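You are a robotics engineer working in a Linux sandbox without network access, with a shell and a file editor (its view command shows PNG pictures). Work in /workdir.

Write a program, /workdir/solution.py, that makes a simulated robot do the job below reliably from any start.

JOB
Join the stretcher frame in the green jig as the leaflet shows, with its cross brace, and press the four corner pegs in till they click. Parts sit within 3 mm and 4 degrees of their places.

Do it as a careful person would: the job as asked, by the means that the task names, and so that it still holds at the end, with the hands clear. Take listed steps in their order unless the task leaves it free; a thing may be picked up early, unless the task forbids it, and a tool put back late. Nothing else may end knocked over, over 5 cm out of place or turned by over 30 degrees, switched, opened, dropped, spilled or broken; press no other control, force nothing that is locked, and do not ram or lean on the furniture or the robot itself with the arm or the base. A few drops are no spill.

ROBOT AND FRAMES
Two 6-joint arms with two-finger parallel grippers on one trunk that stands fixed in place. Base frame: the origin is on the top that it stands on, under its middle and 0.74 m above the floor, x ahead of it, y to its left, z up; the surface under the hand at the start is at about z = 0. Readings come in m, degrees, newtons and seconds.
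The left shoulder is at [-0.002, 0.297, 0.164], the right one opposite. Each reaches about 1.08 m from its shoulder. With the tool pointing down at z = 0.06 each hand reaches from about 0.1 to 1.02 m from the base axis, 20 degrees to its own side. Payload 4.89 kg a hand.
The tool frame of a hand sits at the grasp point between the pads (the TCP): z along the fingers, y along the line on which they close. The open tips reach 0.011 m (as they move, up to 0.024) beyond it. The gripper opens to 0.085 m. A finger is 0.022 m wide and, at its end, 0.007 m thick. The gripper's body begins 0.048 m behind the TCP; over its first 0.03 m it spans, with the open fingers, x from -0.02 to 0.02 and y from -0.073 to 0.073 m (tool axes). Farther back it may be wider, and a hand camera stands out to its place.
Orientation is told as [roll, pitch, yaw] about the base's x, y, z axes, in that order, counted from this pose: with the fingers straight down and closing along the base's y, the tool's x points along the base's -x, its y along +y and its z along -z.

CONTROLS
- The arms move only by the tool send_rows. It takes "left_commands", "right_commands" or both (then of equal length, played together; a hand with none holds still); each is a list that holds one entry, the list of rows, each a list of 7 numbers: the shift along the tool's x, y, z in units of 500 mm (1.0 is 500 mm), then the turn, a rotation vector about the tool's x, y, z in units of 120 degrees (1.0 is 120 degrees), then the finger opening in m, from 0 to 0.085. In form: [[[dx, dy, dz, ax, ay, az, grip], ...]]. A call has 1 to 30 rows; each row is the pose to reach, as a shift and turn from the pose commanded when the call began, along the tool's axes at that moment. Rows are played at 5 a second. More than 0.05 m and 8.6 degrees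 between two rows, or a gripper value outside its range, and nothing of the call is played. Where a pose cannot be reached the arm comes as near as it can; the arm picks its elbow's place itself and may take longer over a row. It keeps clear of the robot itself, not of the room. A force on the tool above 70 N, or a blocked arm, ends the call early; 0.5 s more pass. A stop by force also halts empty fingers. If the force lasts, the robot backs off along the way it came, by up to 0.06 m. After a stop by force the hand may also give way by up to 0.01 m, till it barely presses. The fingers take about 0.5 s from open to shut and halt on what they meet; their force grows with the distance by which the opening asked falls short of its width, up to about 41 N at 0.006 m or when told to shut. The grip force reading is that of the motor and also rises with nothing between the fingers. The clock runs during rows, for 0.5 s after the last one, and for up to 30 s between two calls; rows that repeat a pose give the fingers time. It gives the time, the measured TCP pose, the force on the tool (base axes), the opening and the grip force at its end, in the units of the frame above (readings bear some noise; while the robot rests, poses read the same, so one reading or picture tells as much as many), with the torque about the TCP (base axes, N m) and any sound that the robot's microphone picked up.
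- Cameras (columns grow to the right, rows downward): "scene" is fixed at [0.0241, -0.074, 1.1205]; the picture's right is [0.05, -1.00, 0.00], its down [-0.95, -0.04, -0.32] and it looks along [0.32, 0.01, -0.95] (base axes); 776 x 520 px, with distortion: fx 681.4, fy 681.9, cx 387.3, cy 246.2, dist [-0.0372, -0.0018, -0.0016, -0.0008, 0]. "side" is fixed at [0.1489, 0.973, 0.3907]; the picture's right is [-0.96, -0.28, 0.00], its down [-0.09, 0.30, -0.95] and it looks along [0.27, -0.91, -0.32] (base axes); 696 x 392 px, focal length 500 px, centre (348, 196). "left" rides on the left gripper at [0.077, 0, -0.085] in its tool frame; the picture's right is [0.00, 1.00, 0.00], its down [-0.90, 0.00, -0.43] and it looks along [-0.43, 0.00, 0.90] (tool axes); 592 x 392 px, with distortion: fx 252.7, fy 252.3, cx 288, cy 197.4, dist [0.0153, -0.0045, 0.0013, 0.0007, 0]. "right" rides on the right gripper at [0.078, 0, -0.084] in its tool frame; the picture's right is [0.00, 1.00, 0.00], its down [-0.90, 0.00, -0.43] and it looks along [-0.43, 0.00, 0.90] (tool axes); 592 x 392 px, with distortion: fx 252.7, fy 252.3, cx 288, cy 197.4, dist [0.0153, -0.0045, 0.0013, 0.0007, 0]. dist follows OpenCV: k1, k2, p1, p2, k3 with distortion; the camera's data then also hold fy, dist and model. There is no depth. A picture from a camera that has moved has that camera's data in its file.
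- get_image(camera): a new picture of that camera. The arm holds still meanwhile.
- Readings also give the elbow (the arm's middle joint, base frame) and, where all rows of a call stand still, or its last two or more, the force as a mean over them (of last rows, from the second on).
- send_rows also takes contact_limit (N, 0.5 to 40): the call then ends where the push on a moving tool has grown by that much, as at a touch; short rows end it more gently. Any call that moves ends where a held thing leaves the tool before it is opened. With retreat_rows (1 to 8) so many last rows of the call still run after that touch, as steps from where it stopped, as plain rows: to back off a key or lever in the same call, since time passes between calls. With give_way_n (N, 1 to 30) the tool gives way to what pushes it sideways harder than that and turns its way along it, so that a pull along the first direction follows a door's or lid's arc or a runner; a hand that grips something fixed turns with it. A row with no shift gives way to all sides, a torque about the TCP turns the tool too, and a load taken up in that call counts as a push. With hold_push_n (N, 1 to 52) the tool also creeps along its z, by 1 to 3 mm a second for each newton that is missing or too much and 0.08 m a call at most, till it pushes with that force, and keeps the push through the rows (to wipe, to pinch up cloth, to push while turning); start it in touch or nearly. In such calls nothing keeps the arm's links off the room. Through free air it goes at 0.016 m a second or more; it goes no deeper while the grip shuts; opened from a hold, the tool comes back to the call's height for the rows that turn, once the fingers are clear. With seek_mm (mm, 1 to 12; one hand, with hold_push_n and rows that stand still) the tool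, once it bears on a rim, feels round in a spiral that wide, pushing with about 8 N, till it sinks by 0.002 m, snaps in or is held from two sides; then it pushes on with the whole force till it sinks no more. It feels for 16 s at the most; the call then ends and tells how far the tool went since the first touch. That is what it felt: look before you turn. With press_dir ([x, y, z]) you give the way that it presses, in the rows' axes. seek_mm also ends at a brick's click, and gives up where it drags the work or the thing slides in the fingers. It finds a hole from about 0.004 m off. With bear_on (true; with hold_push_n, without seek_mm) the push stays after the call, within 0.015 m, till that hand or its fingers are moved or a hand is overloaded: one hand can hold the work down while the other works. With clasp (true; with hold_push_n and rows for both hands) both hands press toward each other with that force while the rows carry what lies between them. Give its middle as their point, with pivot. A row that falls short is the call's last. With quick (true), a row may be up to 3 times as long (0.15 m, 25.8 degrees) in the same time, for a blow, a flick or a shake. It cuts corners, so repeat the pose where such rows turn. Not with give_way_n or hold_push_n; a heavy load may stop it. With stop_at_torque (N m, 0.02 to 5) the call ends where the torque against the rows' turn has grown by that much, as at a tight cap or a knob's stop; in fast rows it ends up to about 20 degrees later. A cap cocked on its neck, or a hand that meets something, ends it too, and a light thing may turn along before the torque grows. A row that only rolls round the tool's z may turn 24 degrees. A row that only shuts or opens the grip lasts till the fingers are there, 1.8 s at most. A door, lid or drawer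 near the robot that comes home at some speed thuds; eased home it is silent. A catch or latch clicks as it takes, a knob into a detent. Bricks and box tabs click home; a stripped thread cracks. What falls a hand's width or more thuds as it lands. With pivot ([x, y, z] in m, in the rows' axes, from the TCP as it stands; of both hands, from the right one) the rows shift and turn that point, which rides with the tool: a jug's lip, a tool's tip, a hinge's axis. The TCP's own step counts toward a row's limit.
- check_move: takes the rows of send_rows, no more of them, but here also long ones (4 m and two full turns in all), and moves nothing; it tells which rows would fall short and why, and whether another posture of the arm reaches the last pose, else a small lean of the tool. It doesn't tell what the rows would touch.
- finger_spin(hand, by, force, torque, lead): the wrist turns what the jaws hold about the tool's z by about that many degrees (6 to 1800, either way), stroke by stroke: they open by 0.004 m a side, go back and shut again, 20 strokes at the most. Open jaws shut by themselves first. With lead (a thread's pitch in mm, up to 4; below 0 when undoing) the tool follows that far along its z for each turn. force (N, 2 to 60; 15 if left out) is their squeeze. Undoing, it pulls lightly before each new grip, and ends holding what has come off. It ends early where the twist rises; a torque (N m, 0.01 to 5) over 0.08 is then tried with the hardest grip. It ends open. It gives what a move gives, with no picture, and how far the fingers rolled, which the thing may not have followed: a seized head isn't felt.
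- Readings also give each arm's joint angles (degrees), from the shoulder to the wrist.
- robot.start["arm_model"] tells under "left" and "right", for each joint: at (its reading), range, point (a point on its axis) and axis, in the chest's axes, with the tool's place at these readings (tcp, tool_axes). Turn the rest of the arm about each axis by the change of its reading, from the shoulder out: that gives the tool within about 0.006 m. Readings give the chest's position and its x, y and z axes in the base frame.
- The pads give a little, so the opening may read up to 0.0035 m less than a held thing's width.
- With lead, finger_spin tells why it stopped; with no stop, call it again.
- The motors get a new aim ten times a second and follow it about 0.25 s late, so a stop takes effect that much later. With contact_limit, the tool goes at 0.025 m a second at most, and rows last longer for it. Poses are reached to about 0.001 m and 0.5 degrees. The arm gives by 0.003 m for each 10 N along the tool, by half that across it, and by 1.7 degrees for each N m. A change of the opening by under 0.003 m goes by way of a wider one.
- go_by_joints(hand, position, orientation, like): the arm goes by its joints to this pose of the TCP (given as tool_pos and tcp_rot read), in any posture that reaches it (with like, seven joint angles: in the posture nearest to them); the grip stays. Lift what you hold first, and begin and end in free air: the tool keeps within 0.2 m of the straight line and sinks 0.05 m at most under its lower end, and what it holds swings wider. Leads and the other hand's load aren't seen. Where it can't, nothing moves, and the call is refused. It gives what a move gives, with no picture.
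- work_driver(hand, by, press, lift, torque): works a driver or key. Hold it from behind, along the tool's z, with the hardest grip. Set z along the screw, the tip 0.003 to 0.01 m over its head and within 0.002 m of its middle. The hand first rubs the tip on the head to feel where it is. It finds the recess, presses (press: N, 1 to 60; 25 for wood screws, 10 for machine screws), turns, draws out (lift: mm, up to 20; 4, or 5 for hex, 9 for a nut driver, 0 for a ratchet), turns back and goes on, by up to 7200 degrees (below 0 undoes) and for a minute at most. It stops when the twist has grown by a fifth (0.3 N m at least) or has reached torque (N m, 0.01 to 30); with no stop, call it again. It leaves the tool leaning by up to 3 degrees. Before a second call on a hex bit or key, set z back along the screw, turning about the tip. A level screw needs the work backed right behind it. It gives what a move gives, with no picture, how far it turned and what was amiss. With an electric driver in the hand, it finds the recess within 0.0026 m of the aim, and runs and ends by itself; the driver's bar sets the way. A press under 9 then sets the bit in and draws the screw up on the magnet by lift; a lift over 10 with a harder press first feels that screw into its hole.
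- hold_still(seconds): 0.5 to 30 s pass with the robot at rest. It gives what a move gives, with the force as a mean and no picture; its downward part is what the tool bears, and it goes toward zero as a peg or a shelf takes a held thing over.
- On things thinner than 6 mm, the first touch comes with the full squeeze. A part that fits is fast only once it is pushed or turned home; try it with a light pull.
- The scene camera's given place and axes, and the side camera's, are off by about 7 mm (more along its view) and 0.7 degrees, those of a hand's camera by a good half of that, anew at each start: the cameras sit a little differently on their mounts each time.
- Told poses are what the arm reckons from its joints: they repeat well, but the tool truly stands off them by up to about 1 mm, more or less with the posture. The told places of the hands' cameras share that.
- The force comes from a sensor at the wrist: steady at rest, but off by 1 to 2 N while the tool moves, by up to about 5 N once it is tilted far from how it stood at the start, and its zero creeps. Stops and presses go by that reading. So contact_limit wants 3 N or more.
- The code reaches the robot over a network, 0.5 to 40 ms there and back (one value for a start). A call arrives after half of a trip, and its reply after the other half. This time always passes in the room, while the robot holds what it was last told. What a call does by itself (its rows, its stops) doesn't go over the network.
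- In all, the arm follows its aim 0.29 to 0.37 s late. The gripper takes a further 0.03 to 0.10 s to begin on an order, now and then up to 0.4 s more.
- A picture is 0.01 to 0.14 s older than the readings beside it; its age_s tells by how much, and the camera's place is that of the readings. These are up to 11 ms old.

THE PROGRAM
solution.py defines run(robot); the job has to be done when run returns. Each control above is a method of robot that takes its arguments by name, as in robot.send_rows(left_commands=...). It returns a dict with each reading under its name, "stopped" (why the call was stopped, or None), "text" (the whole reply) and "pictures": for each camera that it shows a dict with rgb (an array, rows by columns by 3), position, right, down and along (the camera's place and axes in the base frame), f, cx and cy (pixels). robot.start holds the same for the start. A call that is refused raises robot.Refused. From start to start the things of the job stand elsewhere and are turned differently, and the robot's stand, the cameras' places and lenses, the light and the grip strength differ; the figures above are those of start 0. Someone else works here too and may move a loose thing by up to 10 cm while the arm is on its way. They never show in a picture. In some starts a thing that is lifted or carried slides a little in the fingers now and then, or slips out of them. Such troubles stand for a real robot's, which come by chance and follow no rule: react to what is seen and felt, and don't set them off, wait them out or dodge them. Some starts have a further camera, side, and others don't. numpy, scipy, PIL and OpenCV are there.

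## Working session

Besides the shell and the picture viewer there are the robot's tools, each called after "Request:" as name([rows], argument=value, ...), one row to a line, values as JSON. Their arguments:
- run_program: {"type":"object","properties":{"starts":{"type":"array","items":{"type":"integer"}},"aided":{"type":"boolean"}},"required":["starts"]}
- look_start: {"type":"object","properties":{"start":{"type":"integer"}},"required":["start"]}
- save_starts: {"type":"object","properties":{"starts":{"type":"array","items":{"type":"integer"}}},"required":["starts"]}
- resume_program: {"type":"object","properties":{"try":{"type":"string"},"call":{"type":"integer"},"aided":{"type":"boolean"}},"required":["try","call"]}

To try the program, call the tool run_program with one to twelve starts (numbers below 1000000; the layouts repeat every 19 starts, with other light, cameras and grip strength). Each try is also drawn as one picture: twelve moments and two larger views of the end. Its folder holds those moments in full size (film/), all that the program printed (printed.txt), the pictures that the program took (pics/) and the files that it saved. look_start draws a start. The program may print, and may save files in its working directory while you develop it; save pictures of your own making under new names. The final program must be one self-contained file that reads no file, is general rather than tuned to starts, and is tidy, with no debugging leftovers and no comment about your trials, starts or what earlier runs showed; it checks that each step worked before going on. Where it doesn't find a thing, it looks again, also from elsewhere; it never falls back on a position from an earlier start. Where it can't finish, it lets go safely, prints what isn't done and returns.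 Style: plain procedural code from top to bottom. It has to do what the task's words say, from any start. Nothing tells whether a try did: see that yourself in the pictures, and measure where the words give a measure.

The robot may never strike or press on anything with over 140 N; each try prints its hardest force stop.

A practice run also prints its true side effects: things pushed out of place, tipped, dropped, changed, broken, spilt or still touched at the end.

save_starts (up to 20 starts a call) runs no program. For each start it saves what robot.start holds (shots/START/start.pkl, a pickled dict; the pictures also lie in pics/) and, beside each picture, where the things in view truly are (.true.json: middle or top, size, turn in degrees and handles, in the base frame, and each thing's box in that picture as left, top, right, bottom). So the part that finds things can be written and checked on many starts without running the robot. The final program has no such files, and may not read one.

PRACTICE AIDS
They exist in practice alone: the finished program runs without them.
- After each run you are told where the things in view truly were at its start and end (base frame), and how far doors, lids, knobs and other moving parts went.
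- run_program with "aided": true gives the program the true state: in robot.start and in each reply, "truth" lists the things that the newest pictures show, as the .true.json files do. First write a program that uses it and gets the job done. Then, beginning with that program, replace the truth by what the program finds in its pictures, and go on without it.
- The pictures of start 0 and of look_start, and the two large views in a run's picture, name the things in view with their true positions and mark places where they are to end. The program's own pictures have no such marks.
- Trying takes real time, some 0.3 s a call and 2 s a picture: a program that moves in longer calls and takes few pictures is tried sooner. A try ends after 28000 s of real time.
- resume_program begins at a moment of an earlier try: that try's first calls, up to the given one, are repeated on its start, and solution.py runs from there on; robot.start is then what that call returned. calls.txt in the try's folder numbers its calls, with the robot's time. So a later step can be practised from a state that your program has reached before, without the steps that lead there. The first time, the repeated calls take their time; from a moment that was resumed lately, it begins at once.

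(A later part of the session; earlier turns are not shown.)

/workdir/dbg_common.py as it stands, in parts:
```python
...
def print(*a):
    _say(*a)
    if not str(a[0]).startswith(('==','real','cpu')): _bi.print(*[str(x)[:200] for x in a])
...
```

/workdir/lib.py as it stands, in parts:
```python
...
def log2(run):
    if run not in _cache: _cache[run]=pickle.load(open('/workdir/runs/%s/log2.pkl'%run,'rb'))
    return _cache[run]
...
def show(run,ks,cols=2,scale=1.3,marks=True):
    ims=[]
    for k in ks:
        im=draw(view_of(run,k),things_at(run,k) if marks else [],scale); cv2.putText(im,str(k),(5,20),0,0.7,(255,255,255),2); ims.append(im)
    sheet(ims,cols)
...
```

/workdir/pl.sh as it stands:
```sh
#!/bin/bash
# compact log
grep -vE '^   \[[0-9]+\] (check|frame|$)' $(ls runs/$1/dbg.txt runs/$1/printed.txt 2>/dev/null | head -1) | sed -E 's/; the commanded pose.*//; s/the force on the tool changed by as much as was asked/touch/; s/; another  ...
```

View /workdir/tmp/a.png

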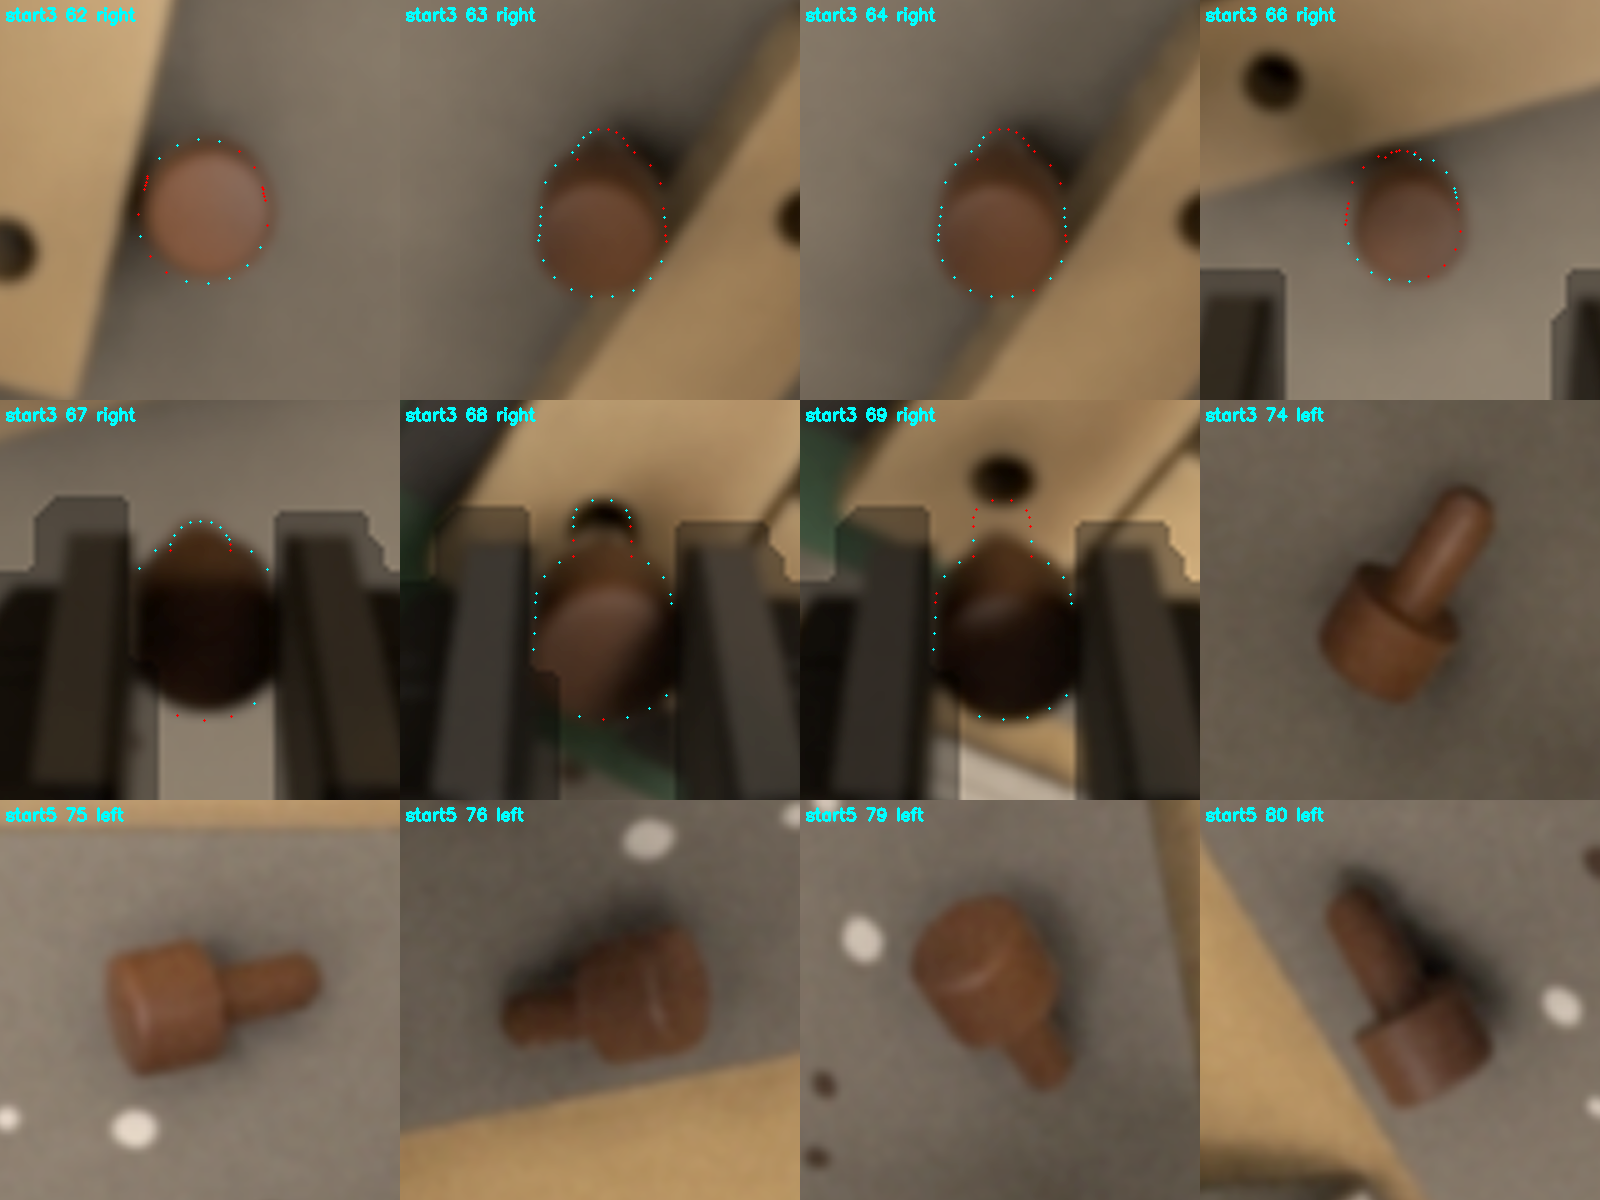

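```bash
cd /workdir && python - <<'E'
import glob,re,numpy as np
for f in sorted(glob.glob('runs/01[1-5]_*/printed.txt')):
    for l in open(f):
        m=re.search(r'held (\d+) .* mm \[(.*)\] deg \[(.*)\]',l)
        if m:
            a,b=(np.array(x.split(),float) for x in m.groups()[1:])
            if np.abs(a).max()>2 or np.abs(b).max()>2: print(f.split('/')[1],l.strip())
E
./pl.sh 015_start13 170 | awk '/ck 8 /,/ck 14 /'; grep -n -A3 -B8 -E "^[0-9]+ 36[0-4]\." runs/015_start13/calls.txt | cut -c1-120 | head -14
python - <<'E'
from lib import *
run='015_start13'
for k in (41,42,49,50): r=log2(run)[0][k]['rd']; print(k,r['t'],r['left_finger_gap'],r['left_grip_force'],r['left_ft_force'],r.get('heard'),r['stopped'])
for c in (13,14,17,18): r=log2(run)[1][c]['rd']; print('ck',c,r['t'],r['left_finger_gap'],r['left_grip_force'],r['left_ft_force'],r.get('heard'),r['stopped'])
show(run,[35,41,42,50],2,1.0)
E
```

```text
012_start0 [736] held 9 [0.73 0.83 0.58 0.65] 37 mm [ 2.3  0.1 -0.4] deg [-0.2 -0.7  0.1]
012_start0 [819] held 16 [0.73 0.45 0.52 0.66] 16 mm [-0.1 -0.1  0.3] deg [  2.6  -1.1 -14.6]
012_start0 [824] held 17 [0.71 0.73 0.73 0.62] 21 mm [-6.2  0.2  5.9] deg [ 0.  18.1 -0.2]
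012_start0 [905] held 24 [0.88 0.56 0.47 0.8 ] 20 mm [-0.1 -0.1  0.4] deg [  0.1  -0.8 -28.5]
013_start12 [601] held 67 [0.58 0.56 0.59 0.58] 6 mm [-9.5 -0.  11.9] deg [  0.  -23.8   0. ]
015_start11 [296] held 33 [0.97 0.89 0.77 0.66] 36 mm [0.2 0.  1. ] deg [0.  3.4 0. ]
015_start11 [474] held 52 [0.63 0.44 0.71 0.69] 12 mm [-2.3  0.1  0.7] deg [-0.   1.5  0. ]
015_start13 [363] held 42 [0.19 0.44 0.44 0.45] 18 mm [31. -0.  7.] deg [-0.1 30.   0.5]
015_start13 [412] held 50 [0.25 0.41 0.4  0.42] 16 mm [30.4 -0.2  5.8] deg [-0.1 16.3 -0.1]
015_start15 [295] held 35 [0.68 0.73 0.73 0.67] 26 mm [2.6 0.1 4.4] deg [0.  6.3 0.1]
015_start15 [316] held 38 [0.77 0.71 0.68 0.6 ] 14 mm [-2.1 -0.1  0.1] deg [ 0.  -0.2 -0.2]
015_start15 [326] held 39 [0.61 0.56 0.53 0.68] 15 mm [6.5 0.2 2.3] deg [-0.  10.3  0. ]
015_start15 [465] held 55 [0.91 0.81 0.8  0.82] 25 mm [-0.3 -0.1  2.4] deg [-0.   1.9 -0.1]
015_start16 [433] held 50 [0.66 0.6  0.67 0.56] 23 mm [ 0.5 -0.1  4.8] deg [-0.   4.1 -0.2]
015_start16 [439] held 51 [0.89 0.83 0.82 0.81] 23 mm [ 0.1 -0.1 -2.3] deg [-0.  -1.7 -0. ]
015_start17 [300] held 35 [0.87 0.75 0.71 0.5 ] 12 mm [-0.3  0.1  0.4] deg [ 0.   2.1 -0. ]
015_start2 [180] held 24 [0.98 0.9  0.9  0.9 ] 39 mm [ 0.1 -0.2  0.6] deg [-0.   2.4 -0.1]
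015_start2 [692] held 78 [0.85 0.6  0.64 0.69] 19 mm [-0.5 -0.3  0.1] deg [-0.4 -0.3 45. ]
015_start3 [299] held 35 [0.77 0.65 0.67 0.79] 17 mm [2.8 0.2 2.7] deg [-0.  -5.   0.1]
015_start3 [302] held 36 [0.76 0.77 0.76 0.69] 17 mm [-3.3 -0.   1.4] deg [-0.   6.2  0. ]
015_start3 [306] held 37 [0.77 0.8  0.78 0.76] 17 mm [-2.6  0.   4.4] deg [-0.   7.7 -0. ]
015_start3 [611] held 68 [0.62 0.64 0.58 0.67] 28 mm [-8.6  0.2  9. ] deg [-0.  18.1 -0. ]
== ck 8 t 275.4 cpu 28 pics 31 joined 2 loose 7 {}
 [286] pick cross brace [0.2968 0.5173 0.017 ] [0.1 0.27 0.96] fit 0.87 left cost 0.5 0.036
 [293] hover 0.94 42 mm [0.3 0.6 0.3] deg [-0. -0.1 -0.1]
== ck 9 t 304.7 cpu 31 pics 34 joined 2 loose 6 {'left': 'cross brace'}
 [305] held 34 [0.86 0.76 0.79 0.75] 12 mm [0.6 0.3 0.3] deg [-0.2 0.7 0.2]
 [305] place left [0. 0. 0.009] cost 0.1 0.036 [[ 34. 1. 136. 137. 90. 34.]]
PLAY left 40 short by [ 0.2301 82.3729] joints [-6.2, -11.9, 0.0, 136.1, 118.6, 87.6, 75.8] other [ -8. -12. 104. 92. 90. -0.] 
 stopped in row 8 (left hand): the held thing left the tool
Setback: the left arm was stopped: stopped in row 8 (left hand): the held thing left the tool
== ck 10 t 311.0 cpu 31 pics 35 joined 2 loose 6 {'left': 'cross brace'}
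The cross brace has left the fingers.
== ck 11 t 328.6 cpu 32 pics 37 joined 2 loose 6 {}
 [336] found cross brace [0.3849 0.3837 0.023 ] [0. 0. 1.] 0.99
 [336] searched for cross brace [0.3855 0.3211 0.0895] found
== ck 12 t 336.4 cpu 33 pics 39 joined 2 loose 7 {}
 [346] pick cross brace [0.3852 0.3836 0.023 ] [ 0. -0. 1.] fit 0.88 left cost 0.3 0.036
 [352] hover 0.99 42 mm [-0. 0.4 -0. ] deg [ 0. -0. 0.1]
== ck 13 t 363.4 cpu 37 pics 42 joined 2 loose 6 {'left': 'cross brace'}
 [363] held 42 [0.19 0.44 0.44 0.45] 18 mm [31. -0. 7.] deg [-0.1 30. 0.5]
Setback: the cross brace cannot be made out between the fingers.
== ck 14 t 363.4 cpu 37 pics 43 joined 2 loose 6 {'left': 'cross brace'}
194-194 346.0 s get_image
195-195 349.3 s check_move
196-196 352.4 s send_rows
197-197 352.4 s get_image
198-198 353.7 s send_rows
199-199 354.9 s send_rows
200-200 356.1 s send_rows
201-201 359.9 s send_rows
202:202 361.3 s send_rows
203:203 363.4 s send_rows
204:204 363.4 s get_image
205-205 365.1 s hold_still
206-206 366.5 s send_rows
207-207 366.8 s check_move
41 352.4 0.0369 0.0 [-0.2, 1.0, 0.5] None None
42 363.4 0.0 27.3 [0.6, 0.0, 0.7] None None
49 400.6 0.0359 0.0 [-0.2, 0.2, 1.0] None None
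50 411.5 0.0 26.3 [0.3, 0.3, -0.1] None None
ck 13 363.4 0.0 27.3 [0.6, 0.0, 0.7] None None
ck 14 363.4 0.0 27.3 [0.6, 0.0, 0.7] None None
ck 17 411.5 0.0 26.3 [0.3, 0.3, -0.1] None None
ck 18 411.5 0.0 26.3 [0.3, 0.3, -0.1] None None
```

View /workdir/tmp/a.png

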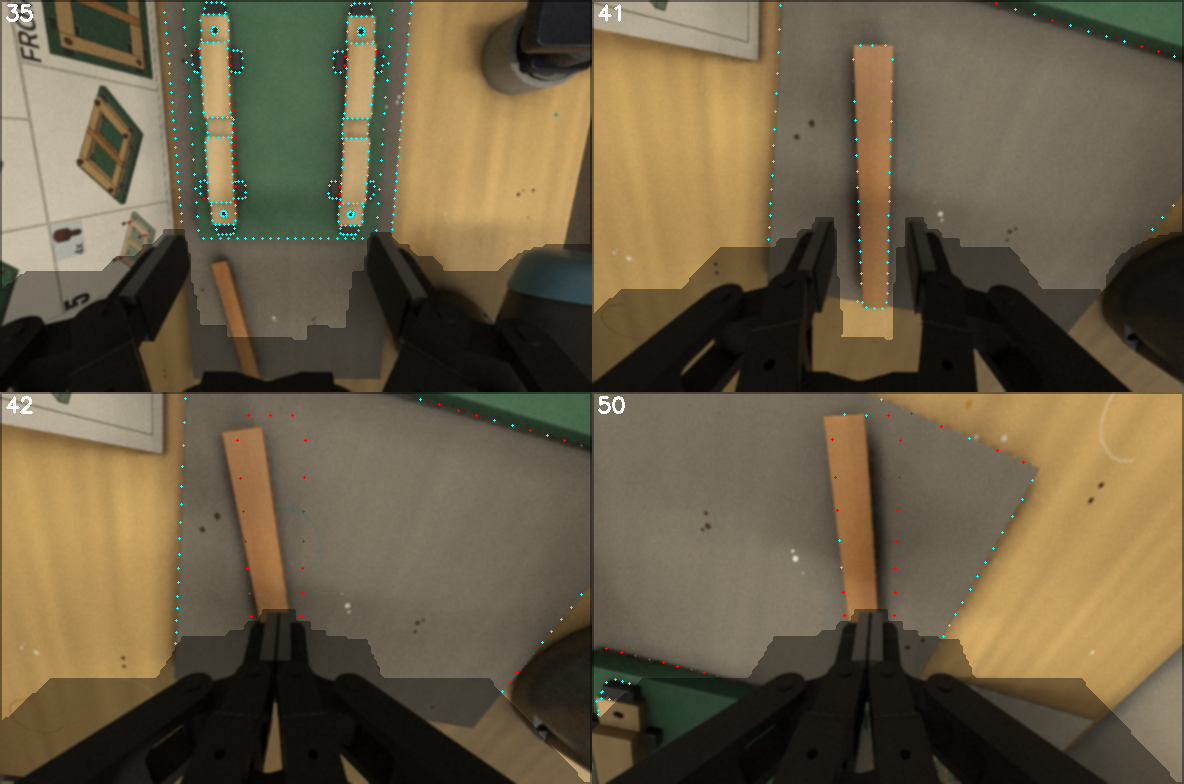

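```bash
cd /workdir && grep -E "cross brace" runs/015_start15/printed.txt | cut -c1-130 | head -24; awk '/checkpoint 9 /,/checkpoint 12 /' runs/015_start15/printed.txt | cut -c1-150; awk '/checkpoint 27 /,/checkpoint 29 /' runs/015_start15/printed.txt | cut -c1-150 | grep -v check
```

```text
   [91] found cross brace [0.2492 0.5508 0.009 ] [ 0.  0. -1.] 0.91
   [244] pick cross brace [0.249  0.5508 0.009 ] [ 0. -0. -1.] fit 0.92 left cost 1.2 0.036
== checkpoint 9 t 267.1 cpu 28 pics 34 joined 2 loose 6 {'left': 'cross brace'}
== checkpoint 10 t 315.7 cpu 30 pics 38 joined 2 loose 6 {'right': 'cross brace'}
   [363] check 42 cross brace 0.87 84 mm [-1.1 -0.3 -0.5] deg [-0.   0.6 -0.1]
   [428] check 49 cross brace 0.86 84 mm [-1.3 -0.4  0.2] deg [ 0.1  1.3 -0.3]
   [493] check 57 cross brace 0.87 84 mm [-1.2 -0.4 -0.5] deg [-0.   0.8 -0.2]
   [567] check 64 cross brace 0.90 84 mm [-1.2 -0.5  0.2] deg [-0.   1.2 -0.1]
   [648] check 71 cross brace 0.91 84 mm [-1.2 -0.5  0.9] deg [0.1 1.6 0. ]
   [732] check 78 cross brace 0.90 84 mm [-1.  -0.5  0.3] deg [-0.1  1.2 -0.1]
   [784] check 84 cross brace 0.91 89 mm [-2.6 -0.7  2.3] deg [-0.4  1.3 -0. ]
A cross brace is not in its seat.
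   [813] pick cross brace [0.3267 0.1104 0.0486] [ 0.05 -0.01  1.  ] fit 0.91 left cost 0.7 0.036
== checkpoint 32 t 832.8 cpu 67 pics 91 joined 7 loose 1 {'left': 'cross brace'}
   [860] check 93 cross brace 0.90 84 mm [ 0.6 -0.7 -0. ] deg [-0.2  0.1  0. ]
   [971] check 104 cross brace 0.90 84 mm [ 0.6 -0.7 -0. ] deg [0.1 0.1 0.1]
== checkpoint 9 t 267.1 cpu 28 pics 34 joined 2 loose 6 {'left': 'cross brace'}
   [267] held 34 [0.86 0.78 0.53 0.77] 27 mm [-0.3  0.1  0.5] deg [ 0.1 -0.1  0.1]
   [267] meet [ 0.1872 -0.052   0.2565] [[  54.  -13.  148.  197.   83. -138.]] [[  9.  15. 118.  12.  34.  15.]]
   [295] held 35 [0.68 0.73 0.73 0.67] 26 mm [2.6 0.1 4.4] deg [0.  6.3 0.1]
   [295] taker sees 0.90 42 mm [-0.8  0.7  0.3] deg [-0.3 -0.4 -0.1]
   [298] taker sees 0.97 29 mm [-0.6  0.1 -0.1] deg [ 0.  -0.4 -0.1]
   [302] forces [-0.9, -0.3, 0.2] [-1.9, -2.7, -1.9]
== checkpoint 10 t 315.7 cpu 30 pics 38 joined 2 loose 6 {'right': 'cross brace'}
   [316] held 38 [0.77 0.71 0.68 0.6 ] 14 mm [-2.1 -0.1  0.1] deg [ 0.  -0.2 -0.2]
   [316] place right [0.    0.    0.009] cost 0.4 0.036 [[ 55.  22. 109. 131.  90.  57.]]
   [326] held 39 [0.61 0.56 0.53 0.68] 15 mm [6.5 0.2 2.3] deg [-0.  10.3  0. ]
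   [326] frame mm [ 1.   0.  -0.1] deg [-0.   0.1 -0. ] [[0.86, 80.0], [0.93, 97.0], [0.0, 0.0]]
   [326] correction mm [-2.5  1.1 -3.4] deg [ -0.1 -10.3   0.4]
   [330] held 40 [0.65 0.61 0.35 0.62] 12 mm [-0.6  0.  -0.6] deg [-0.  -1.5 -0. ]
   [330] frame mm [ 0.7  0.3 -0.1] deg [-0.  -0.   0.1] [[0.8, 74.0], [0.89, 107.0], [0.0, 0.0]]
   [330] correction mm [ 0.8 -0.3  0.3] deg [0.3 1.6 0.4]
   [333] held 41 [0.65 0.53 0.57 0.63] 14 mm [-0.2 -0.1  0.2] deg [-0.  -0.4 -0. ]
   [333] frame mm [0.7 0.3 0. ] deg [ 0. -0.  0.] [[0.81, 76.0], [0.92, 107.0], [0.0, 0.0]]
   [333] correction mm [-0.9 -0.4 -0.1] deg [-0.1  0.4 -0.1]
   [343] lowered [-0.4  0.   1.7] [0.6, -0.6, 1.1] [0.08, 0.13, 0.01] stopped in row 9 ( None
== checkpoint 11 t 345.8 cpu 31 pics 42 joined 3 loose 6 {}
   [363] check 42 cross brace 0.87 84 mm [-1.1 -0.3 -0.5] deg [-0.   0.6 -0.1]
   [363] check 42 long bar 0.91 202 mm [-0.1  0.  -0.2] deg [-0.7  0.1 -0.2]
   [363] check 42 long bar 0.97 204 mm [ 0.5  0.1 -0.2] deg [ 0.5 -0.   0.1]
== checkpoint 12 t 363.1 cpu 32 pics 44 joined 3 loose 6 {}
   [737] ROBOT DISAGREES right 26 0 [[13.0, 3.0, 122.0, 88.0, 102.0, -52.0], [44.0, 1.0, 85.0, 64.0, 99.0, -32.0], [75.0, 1.0, 49.0, 41.0, 94.0, -13.0
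   [754] pick peg [ 0.2316 -0.3502  0.016 ] [ 0. -0.  1.] fit 0.89 left cost 1.5 0.03
   [759] hover 0.84 36 mm [ 0.   0.1 -0. ] deg [-0. -0.  0.]
   [769] held 83 [0.93 0.43 0.62 0.65] 22 mm [-0.2 -0.5  0.2] deg [ 0.1 -0.3 -0.3]
   [769] place left [ 0.111  -0.0855  0.018 ] cost 0.0 0.03 [[ 10.  -0. 134. 133.  90.  -6.]]
PLAY left 23 short by [ 0.4556 45.141 ] joints [54.8, 34.1, 0.0, 76.7, 110.9, 89.9, -7.0] other [98.  2. 21. 23. 90.  0.] 
   stopped in row 8 (left hand): the held thing left the tool; the commanded pose is now the measured one
Setback: the left arm was stopped: stopped in row 8 (left hand): the held thing left the tool; the commanded pose is now the measured one.
   [772] 
```

```bash
cd /workdir && wc -l src/*.py && cat build.py && cat src/dbg_common.py 2>/dev/null || cat dbg_common.py
```

```text
  280 src/p1_shapes.py
  292 src/p2_arms.py
  185 src/p3_pictures.py
  156 src/p4_room.py
  313 src/p5_parts.py
  187 src/p6_grasps.py
  199 src/p7_handling.py
  263 src/p8_frame.py
 1875 total
"""build.py [final | RUNDIR checkpoint]"""
import sys,glob,pickle,base64,re
src=''.join(open(f).read() for f in sorted(glob.glob('/workdir/src/p*.py')))
if sys.argv[1:]==['final']:
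    out=[]; dedent=None
    for l in src.split('\n'):
        if dedent is not None:
            out.append(l[4:]); dedent=None; continue
        if 'dbg(' in l:
            continue
        out.append(l)
    src='\n'.join(out).rstrip()+'\n'
else:
    src+=open('/workdir/dbg_common.py').read()
    if len(sys.argv)>2:
        ck=pickle.load(open('/workdir/runs/%s/log2.pkl'%sys.argv[1],'rb'))[1][int(sys.argv[2])]
        src+='_RESUME=%r\n'%base64.b64encode(pickle.dumps(ck['state']))
        print('t',ck['t'])
        for l in open('/workdir/runs/%s/calls.txt'%sys.argv[1]):
            if any(abs(float(x)-ck['t'])<0.06 for x in re.findall(r'\d+\.\d+',l)[:2]): print(l.rstrip()[:150])
open('/workdir/solution.py','w').write(src); compile(src,'s','exec'); print(len(src.split('\n')),'lines')


# ======== development only
import pickle as _pk, time as _tm, base64 as _b64, traceback as _tb
np.set_printoptions(precision=4,suppress=True,linewidth=200)
_LOG=[]; _CK=[]; _W=[None]; _T0=_tm.process_time()
_SH={s.name:s for s in (LONG_BAR,SHORT_BAR,BRACE,PEG,JIG,BOARD,LEAFLET)}
import builtins as _bi
_F=open('dbg.txt','w')
def _say(*a): _bi.print(*a,file=_F,flush=True)
def print(*a):
    _say(*a)
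    if not str(a[0]).startswith(('==','real','cpu')): _bi.print(*[str(x)[:200] for x in a])
def dbg(*a): _say('   [%.0f]'%(_W[0].readings['t'] if _W[0] else 0),*a)
def tw(m,at=np.eye(4)):
    t=to_twist(inverse(at)@m@at); return 'mm %s deg %s'%((t[:3]*1000).round(1),np.degrees(t[3:]).round(1))
def _dump(x):
    if x is None: return None
    d=dict(vars(x)); d['shape']=x.shape.name
    if 'seat' in d: d['seat']=[k for k,s in enumerate(SEATS[x.shape.name]) if s is x.seat][0]
    return d
def _undump(d):
    if d is None: return None
    x=Record(**d); x.shape=_SH[d['shape']]
    if 'seat' in d: x.seat=SEATS[d['shape']][d['seat']]
    return x
def _state(w):
    d={k:v for k,v in vars(w).items() if k not in('robot','calibration','readings','held','mounts','joined','loose','jig','board','leaflet')}
    d['lost']=[_dump(x) for x in w.lost]
    d.update(held={h:_dump(x) for h,x in w.held.items()},mounts={k:m.pose for k,m in w.mounts.items()},joined=[_dump(x) for x in w.joined],loose=[_dump(x) for x in w.loose])
    d.update({k:_dump(getattr(w,k,None)) for k in('jig','board','leaflet')})
    return _pk.loads(_pk.dumps(d))
def _unstate(w,d):
    vars(w).update(_pk.loads(_pk.dumps(d)))
    w.held={h:_undump(x) for h,x in d['held'].items()}; w.mounts={k:Record(pose=p) for k,p in d['mounts'].items()}
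    w.joined=[_undump(x) for x in d['joined']]; w.loose=[_undump(x) for x in d['loose']]; w.lost=[_undump(x) for x in d.get('lost',[])]
    for k in('jig','board','leaflet'): setattr(w,k,_undump(d[k]))
def _rd(w): return {k:x for k,x in w.readings.items() if k not in('pictures','arm_model','text')}
def restore(world):
    _W[0]=world
    if _RESUME: world.surveyed=True; world.calibration=[1]; _unstate(world,_pk.loads(_b64.b64decode(_RESUME)))
    return bool(_RESUME)
def checkpoint(world):
    _CK.append(dict(t=world.readings['t'],state=_state(world),rd=_rd(world)))
    if len(_CK)>_MAXSTALL and len(_CK[-_MAXSTALL]['state']['joined'])>=len(world.joined): raise RuntimeError('stalled')
    print('== checkpoint',len(_CK)-1,'t',world.readings['t'],'cpu %.0f'%(_tm.process_time()-_T0),'pics',len(_LOG),'joined',len(world.joined),'loose',len(world.loose),{h:x.shape.name for h,x in world.held.items() if x})
_make_view=make_view
def make_view(world,camera,picture):
    v=_make_view(world,camera,picture); v.number=len(_LOG)
    _LOG.append(dict(cam=camera,pic={k:x for k,x in picture.items() if k!='rgb'},png=cv2.imencode('.png',np.asarray(picture['rgb']))[1].tobytes(),rd=_rd(world),state=_state(world)))
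    return v
_told=told_mount
def told_mount(world,camera): return None if _RESUME else _told(world,camera)
_play=play
def play(world,hand,tools,**options):
    a=tool_pose(world,hand)
    try: r=_play(world,hand,tools,**options)
    except Setback:
        print('PLAY-SHORT',world.readings['text'][:700].replace('\n',' | ')); raise
    d=apart(tool_pose(world,hand),tools[-1])
    if (r and not options) or (not r and (d[0]>0.007 or d[1]>1)):
        print('PLAY',hand,len(tools),'short by',np.round(d,4),'joints',world.readings[hand+'_joint angles'],'other',posture(world,OTHER[hand]).round(),'\n  ',world.readings['stopped'])
    if world.readings.get('heard') and 'snap' not in str(world.readings.get('heard')): dbg('HEARD',world.readings['heard'])
    return r
_agrees=robot_agrees
def robot_agrees(world,hand,tools,then):
    r=_agrees(world,hand,tools,then)
    if not r:
        some=[tools[k] for k in np.unique(np.linspace(0,len(tools)-1,26).round().astype(int))]+list(then)
        dbg('ROBOT DISAGREES',hand,len(some),len(then),postures_for(hand,np.array(some))[::9].round().tolist(),posture(world,OTHER[hand]).round(),world.robot.check_move(**as_rows(world,hand,tool_pose(world,hand),some))['text'].split('(',1)[-1][:200])
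        _DIS.append(1)
        if len(_DIS)>_MAXDIS: raise RuntimeError('too many')
    return r
_run=run
_TIMES={}
class _Timed:
    def __init__(s,r): s.r=r; s.start=r.start; s.Refused=r.Refused
    def __getattr__(s,n):
        def f(**k):
            t=_tm.time()
            try: return getattr(s.r,n)(**k)
            finally: e=_TIMES.setdefault(n,[0,0]); e[0]+=1; e[1]+=round(_tm.time()-t,2)
        return f
def run(robot):
    t0=_tm.time()
    try: _run(_Timed(robot))
    finally:
        print('real %.0f'%(_tm.time()-t0),{k:(a,round(b)) for k,(a,b) in _TIMES.items()},_tm.strftime('%H:%M:%S',_tm.gmtime(t0)))
        _pk.dump((_LOG,_CK),open('log2.pkl','wb')); print('cpu',_tm.process_time()-_T0,'pics',len(_LOG))
_RESUME=None; _DIS=[]; _MAXDIS=30; _MAXSTALL=14
```

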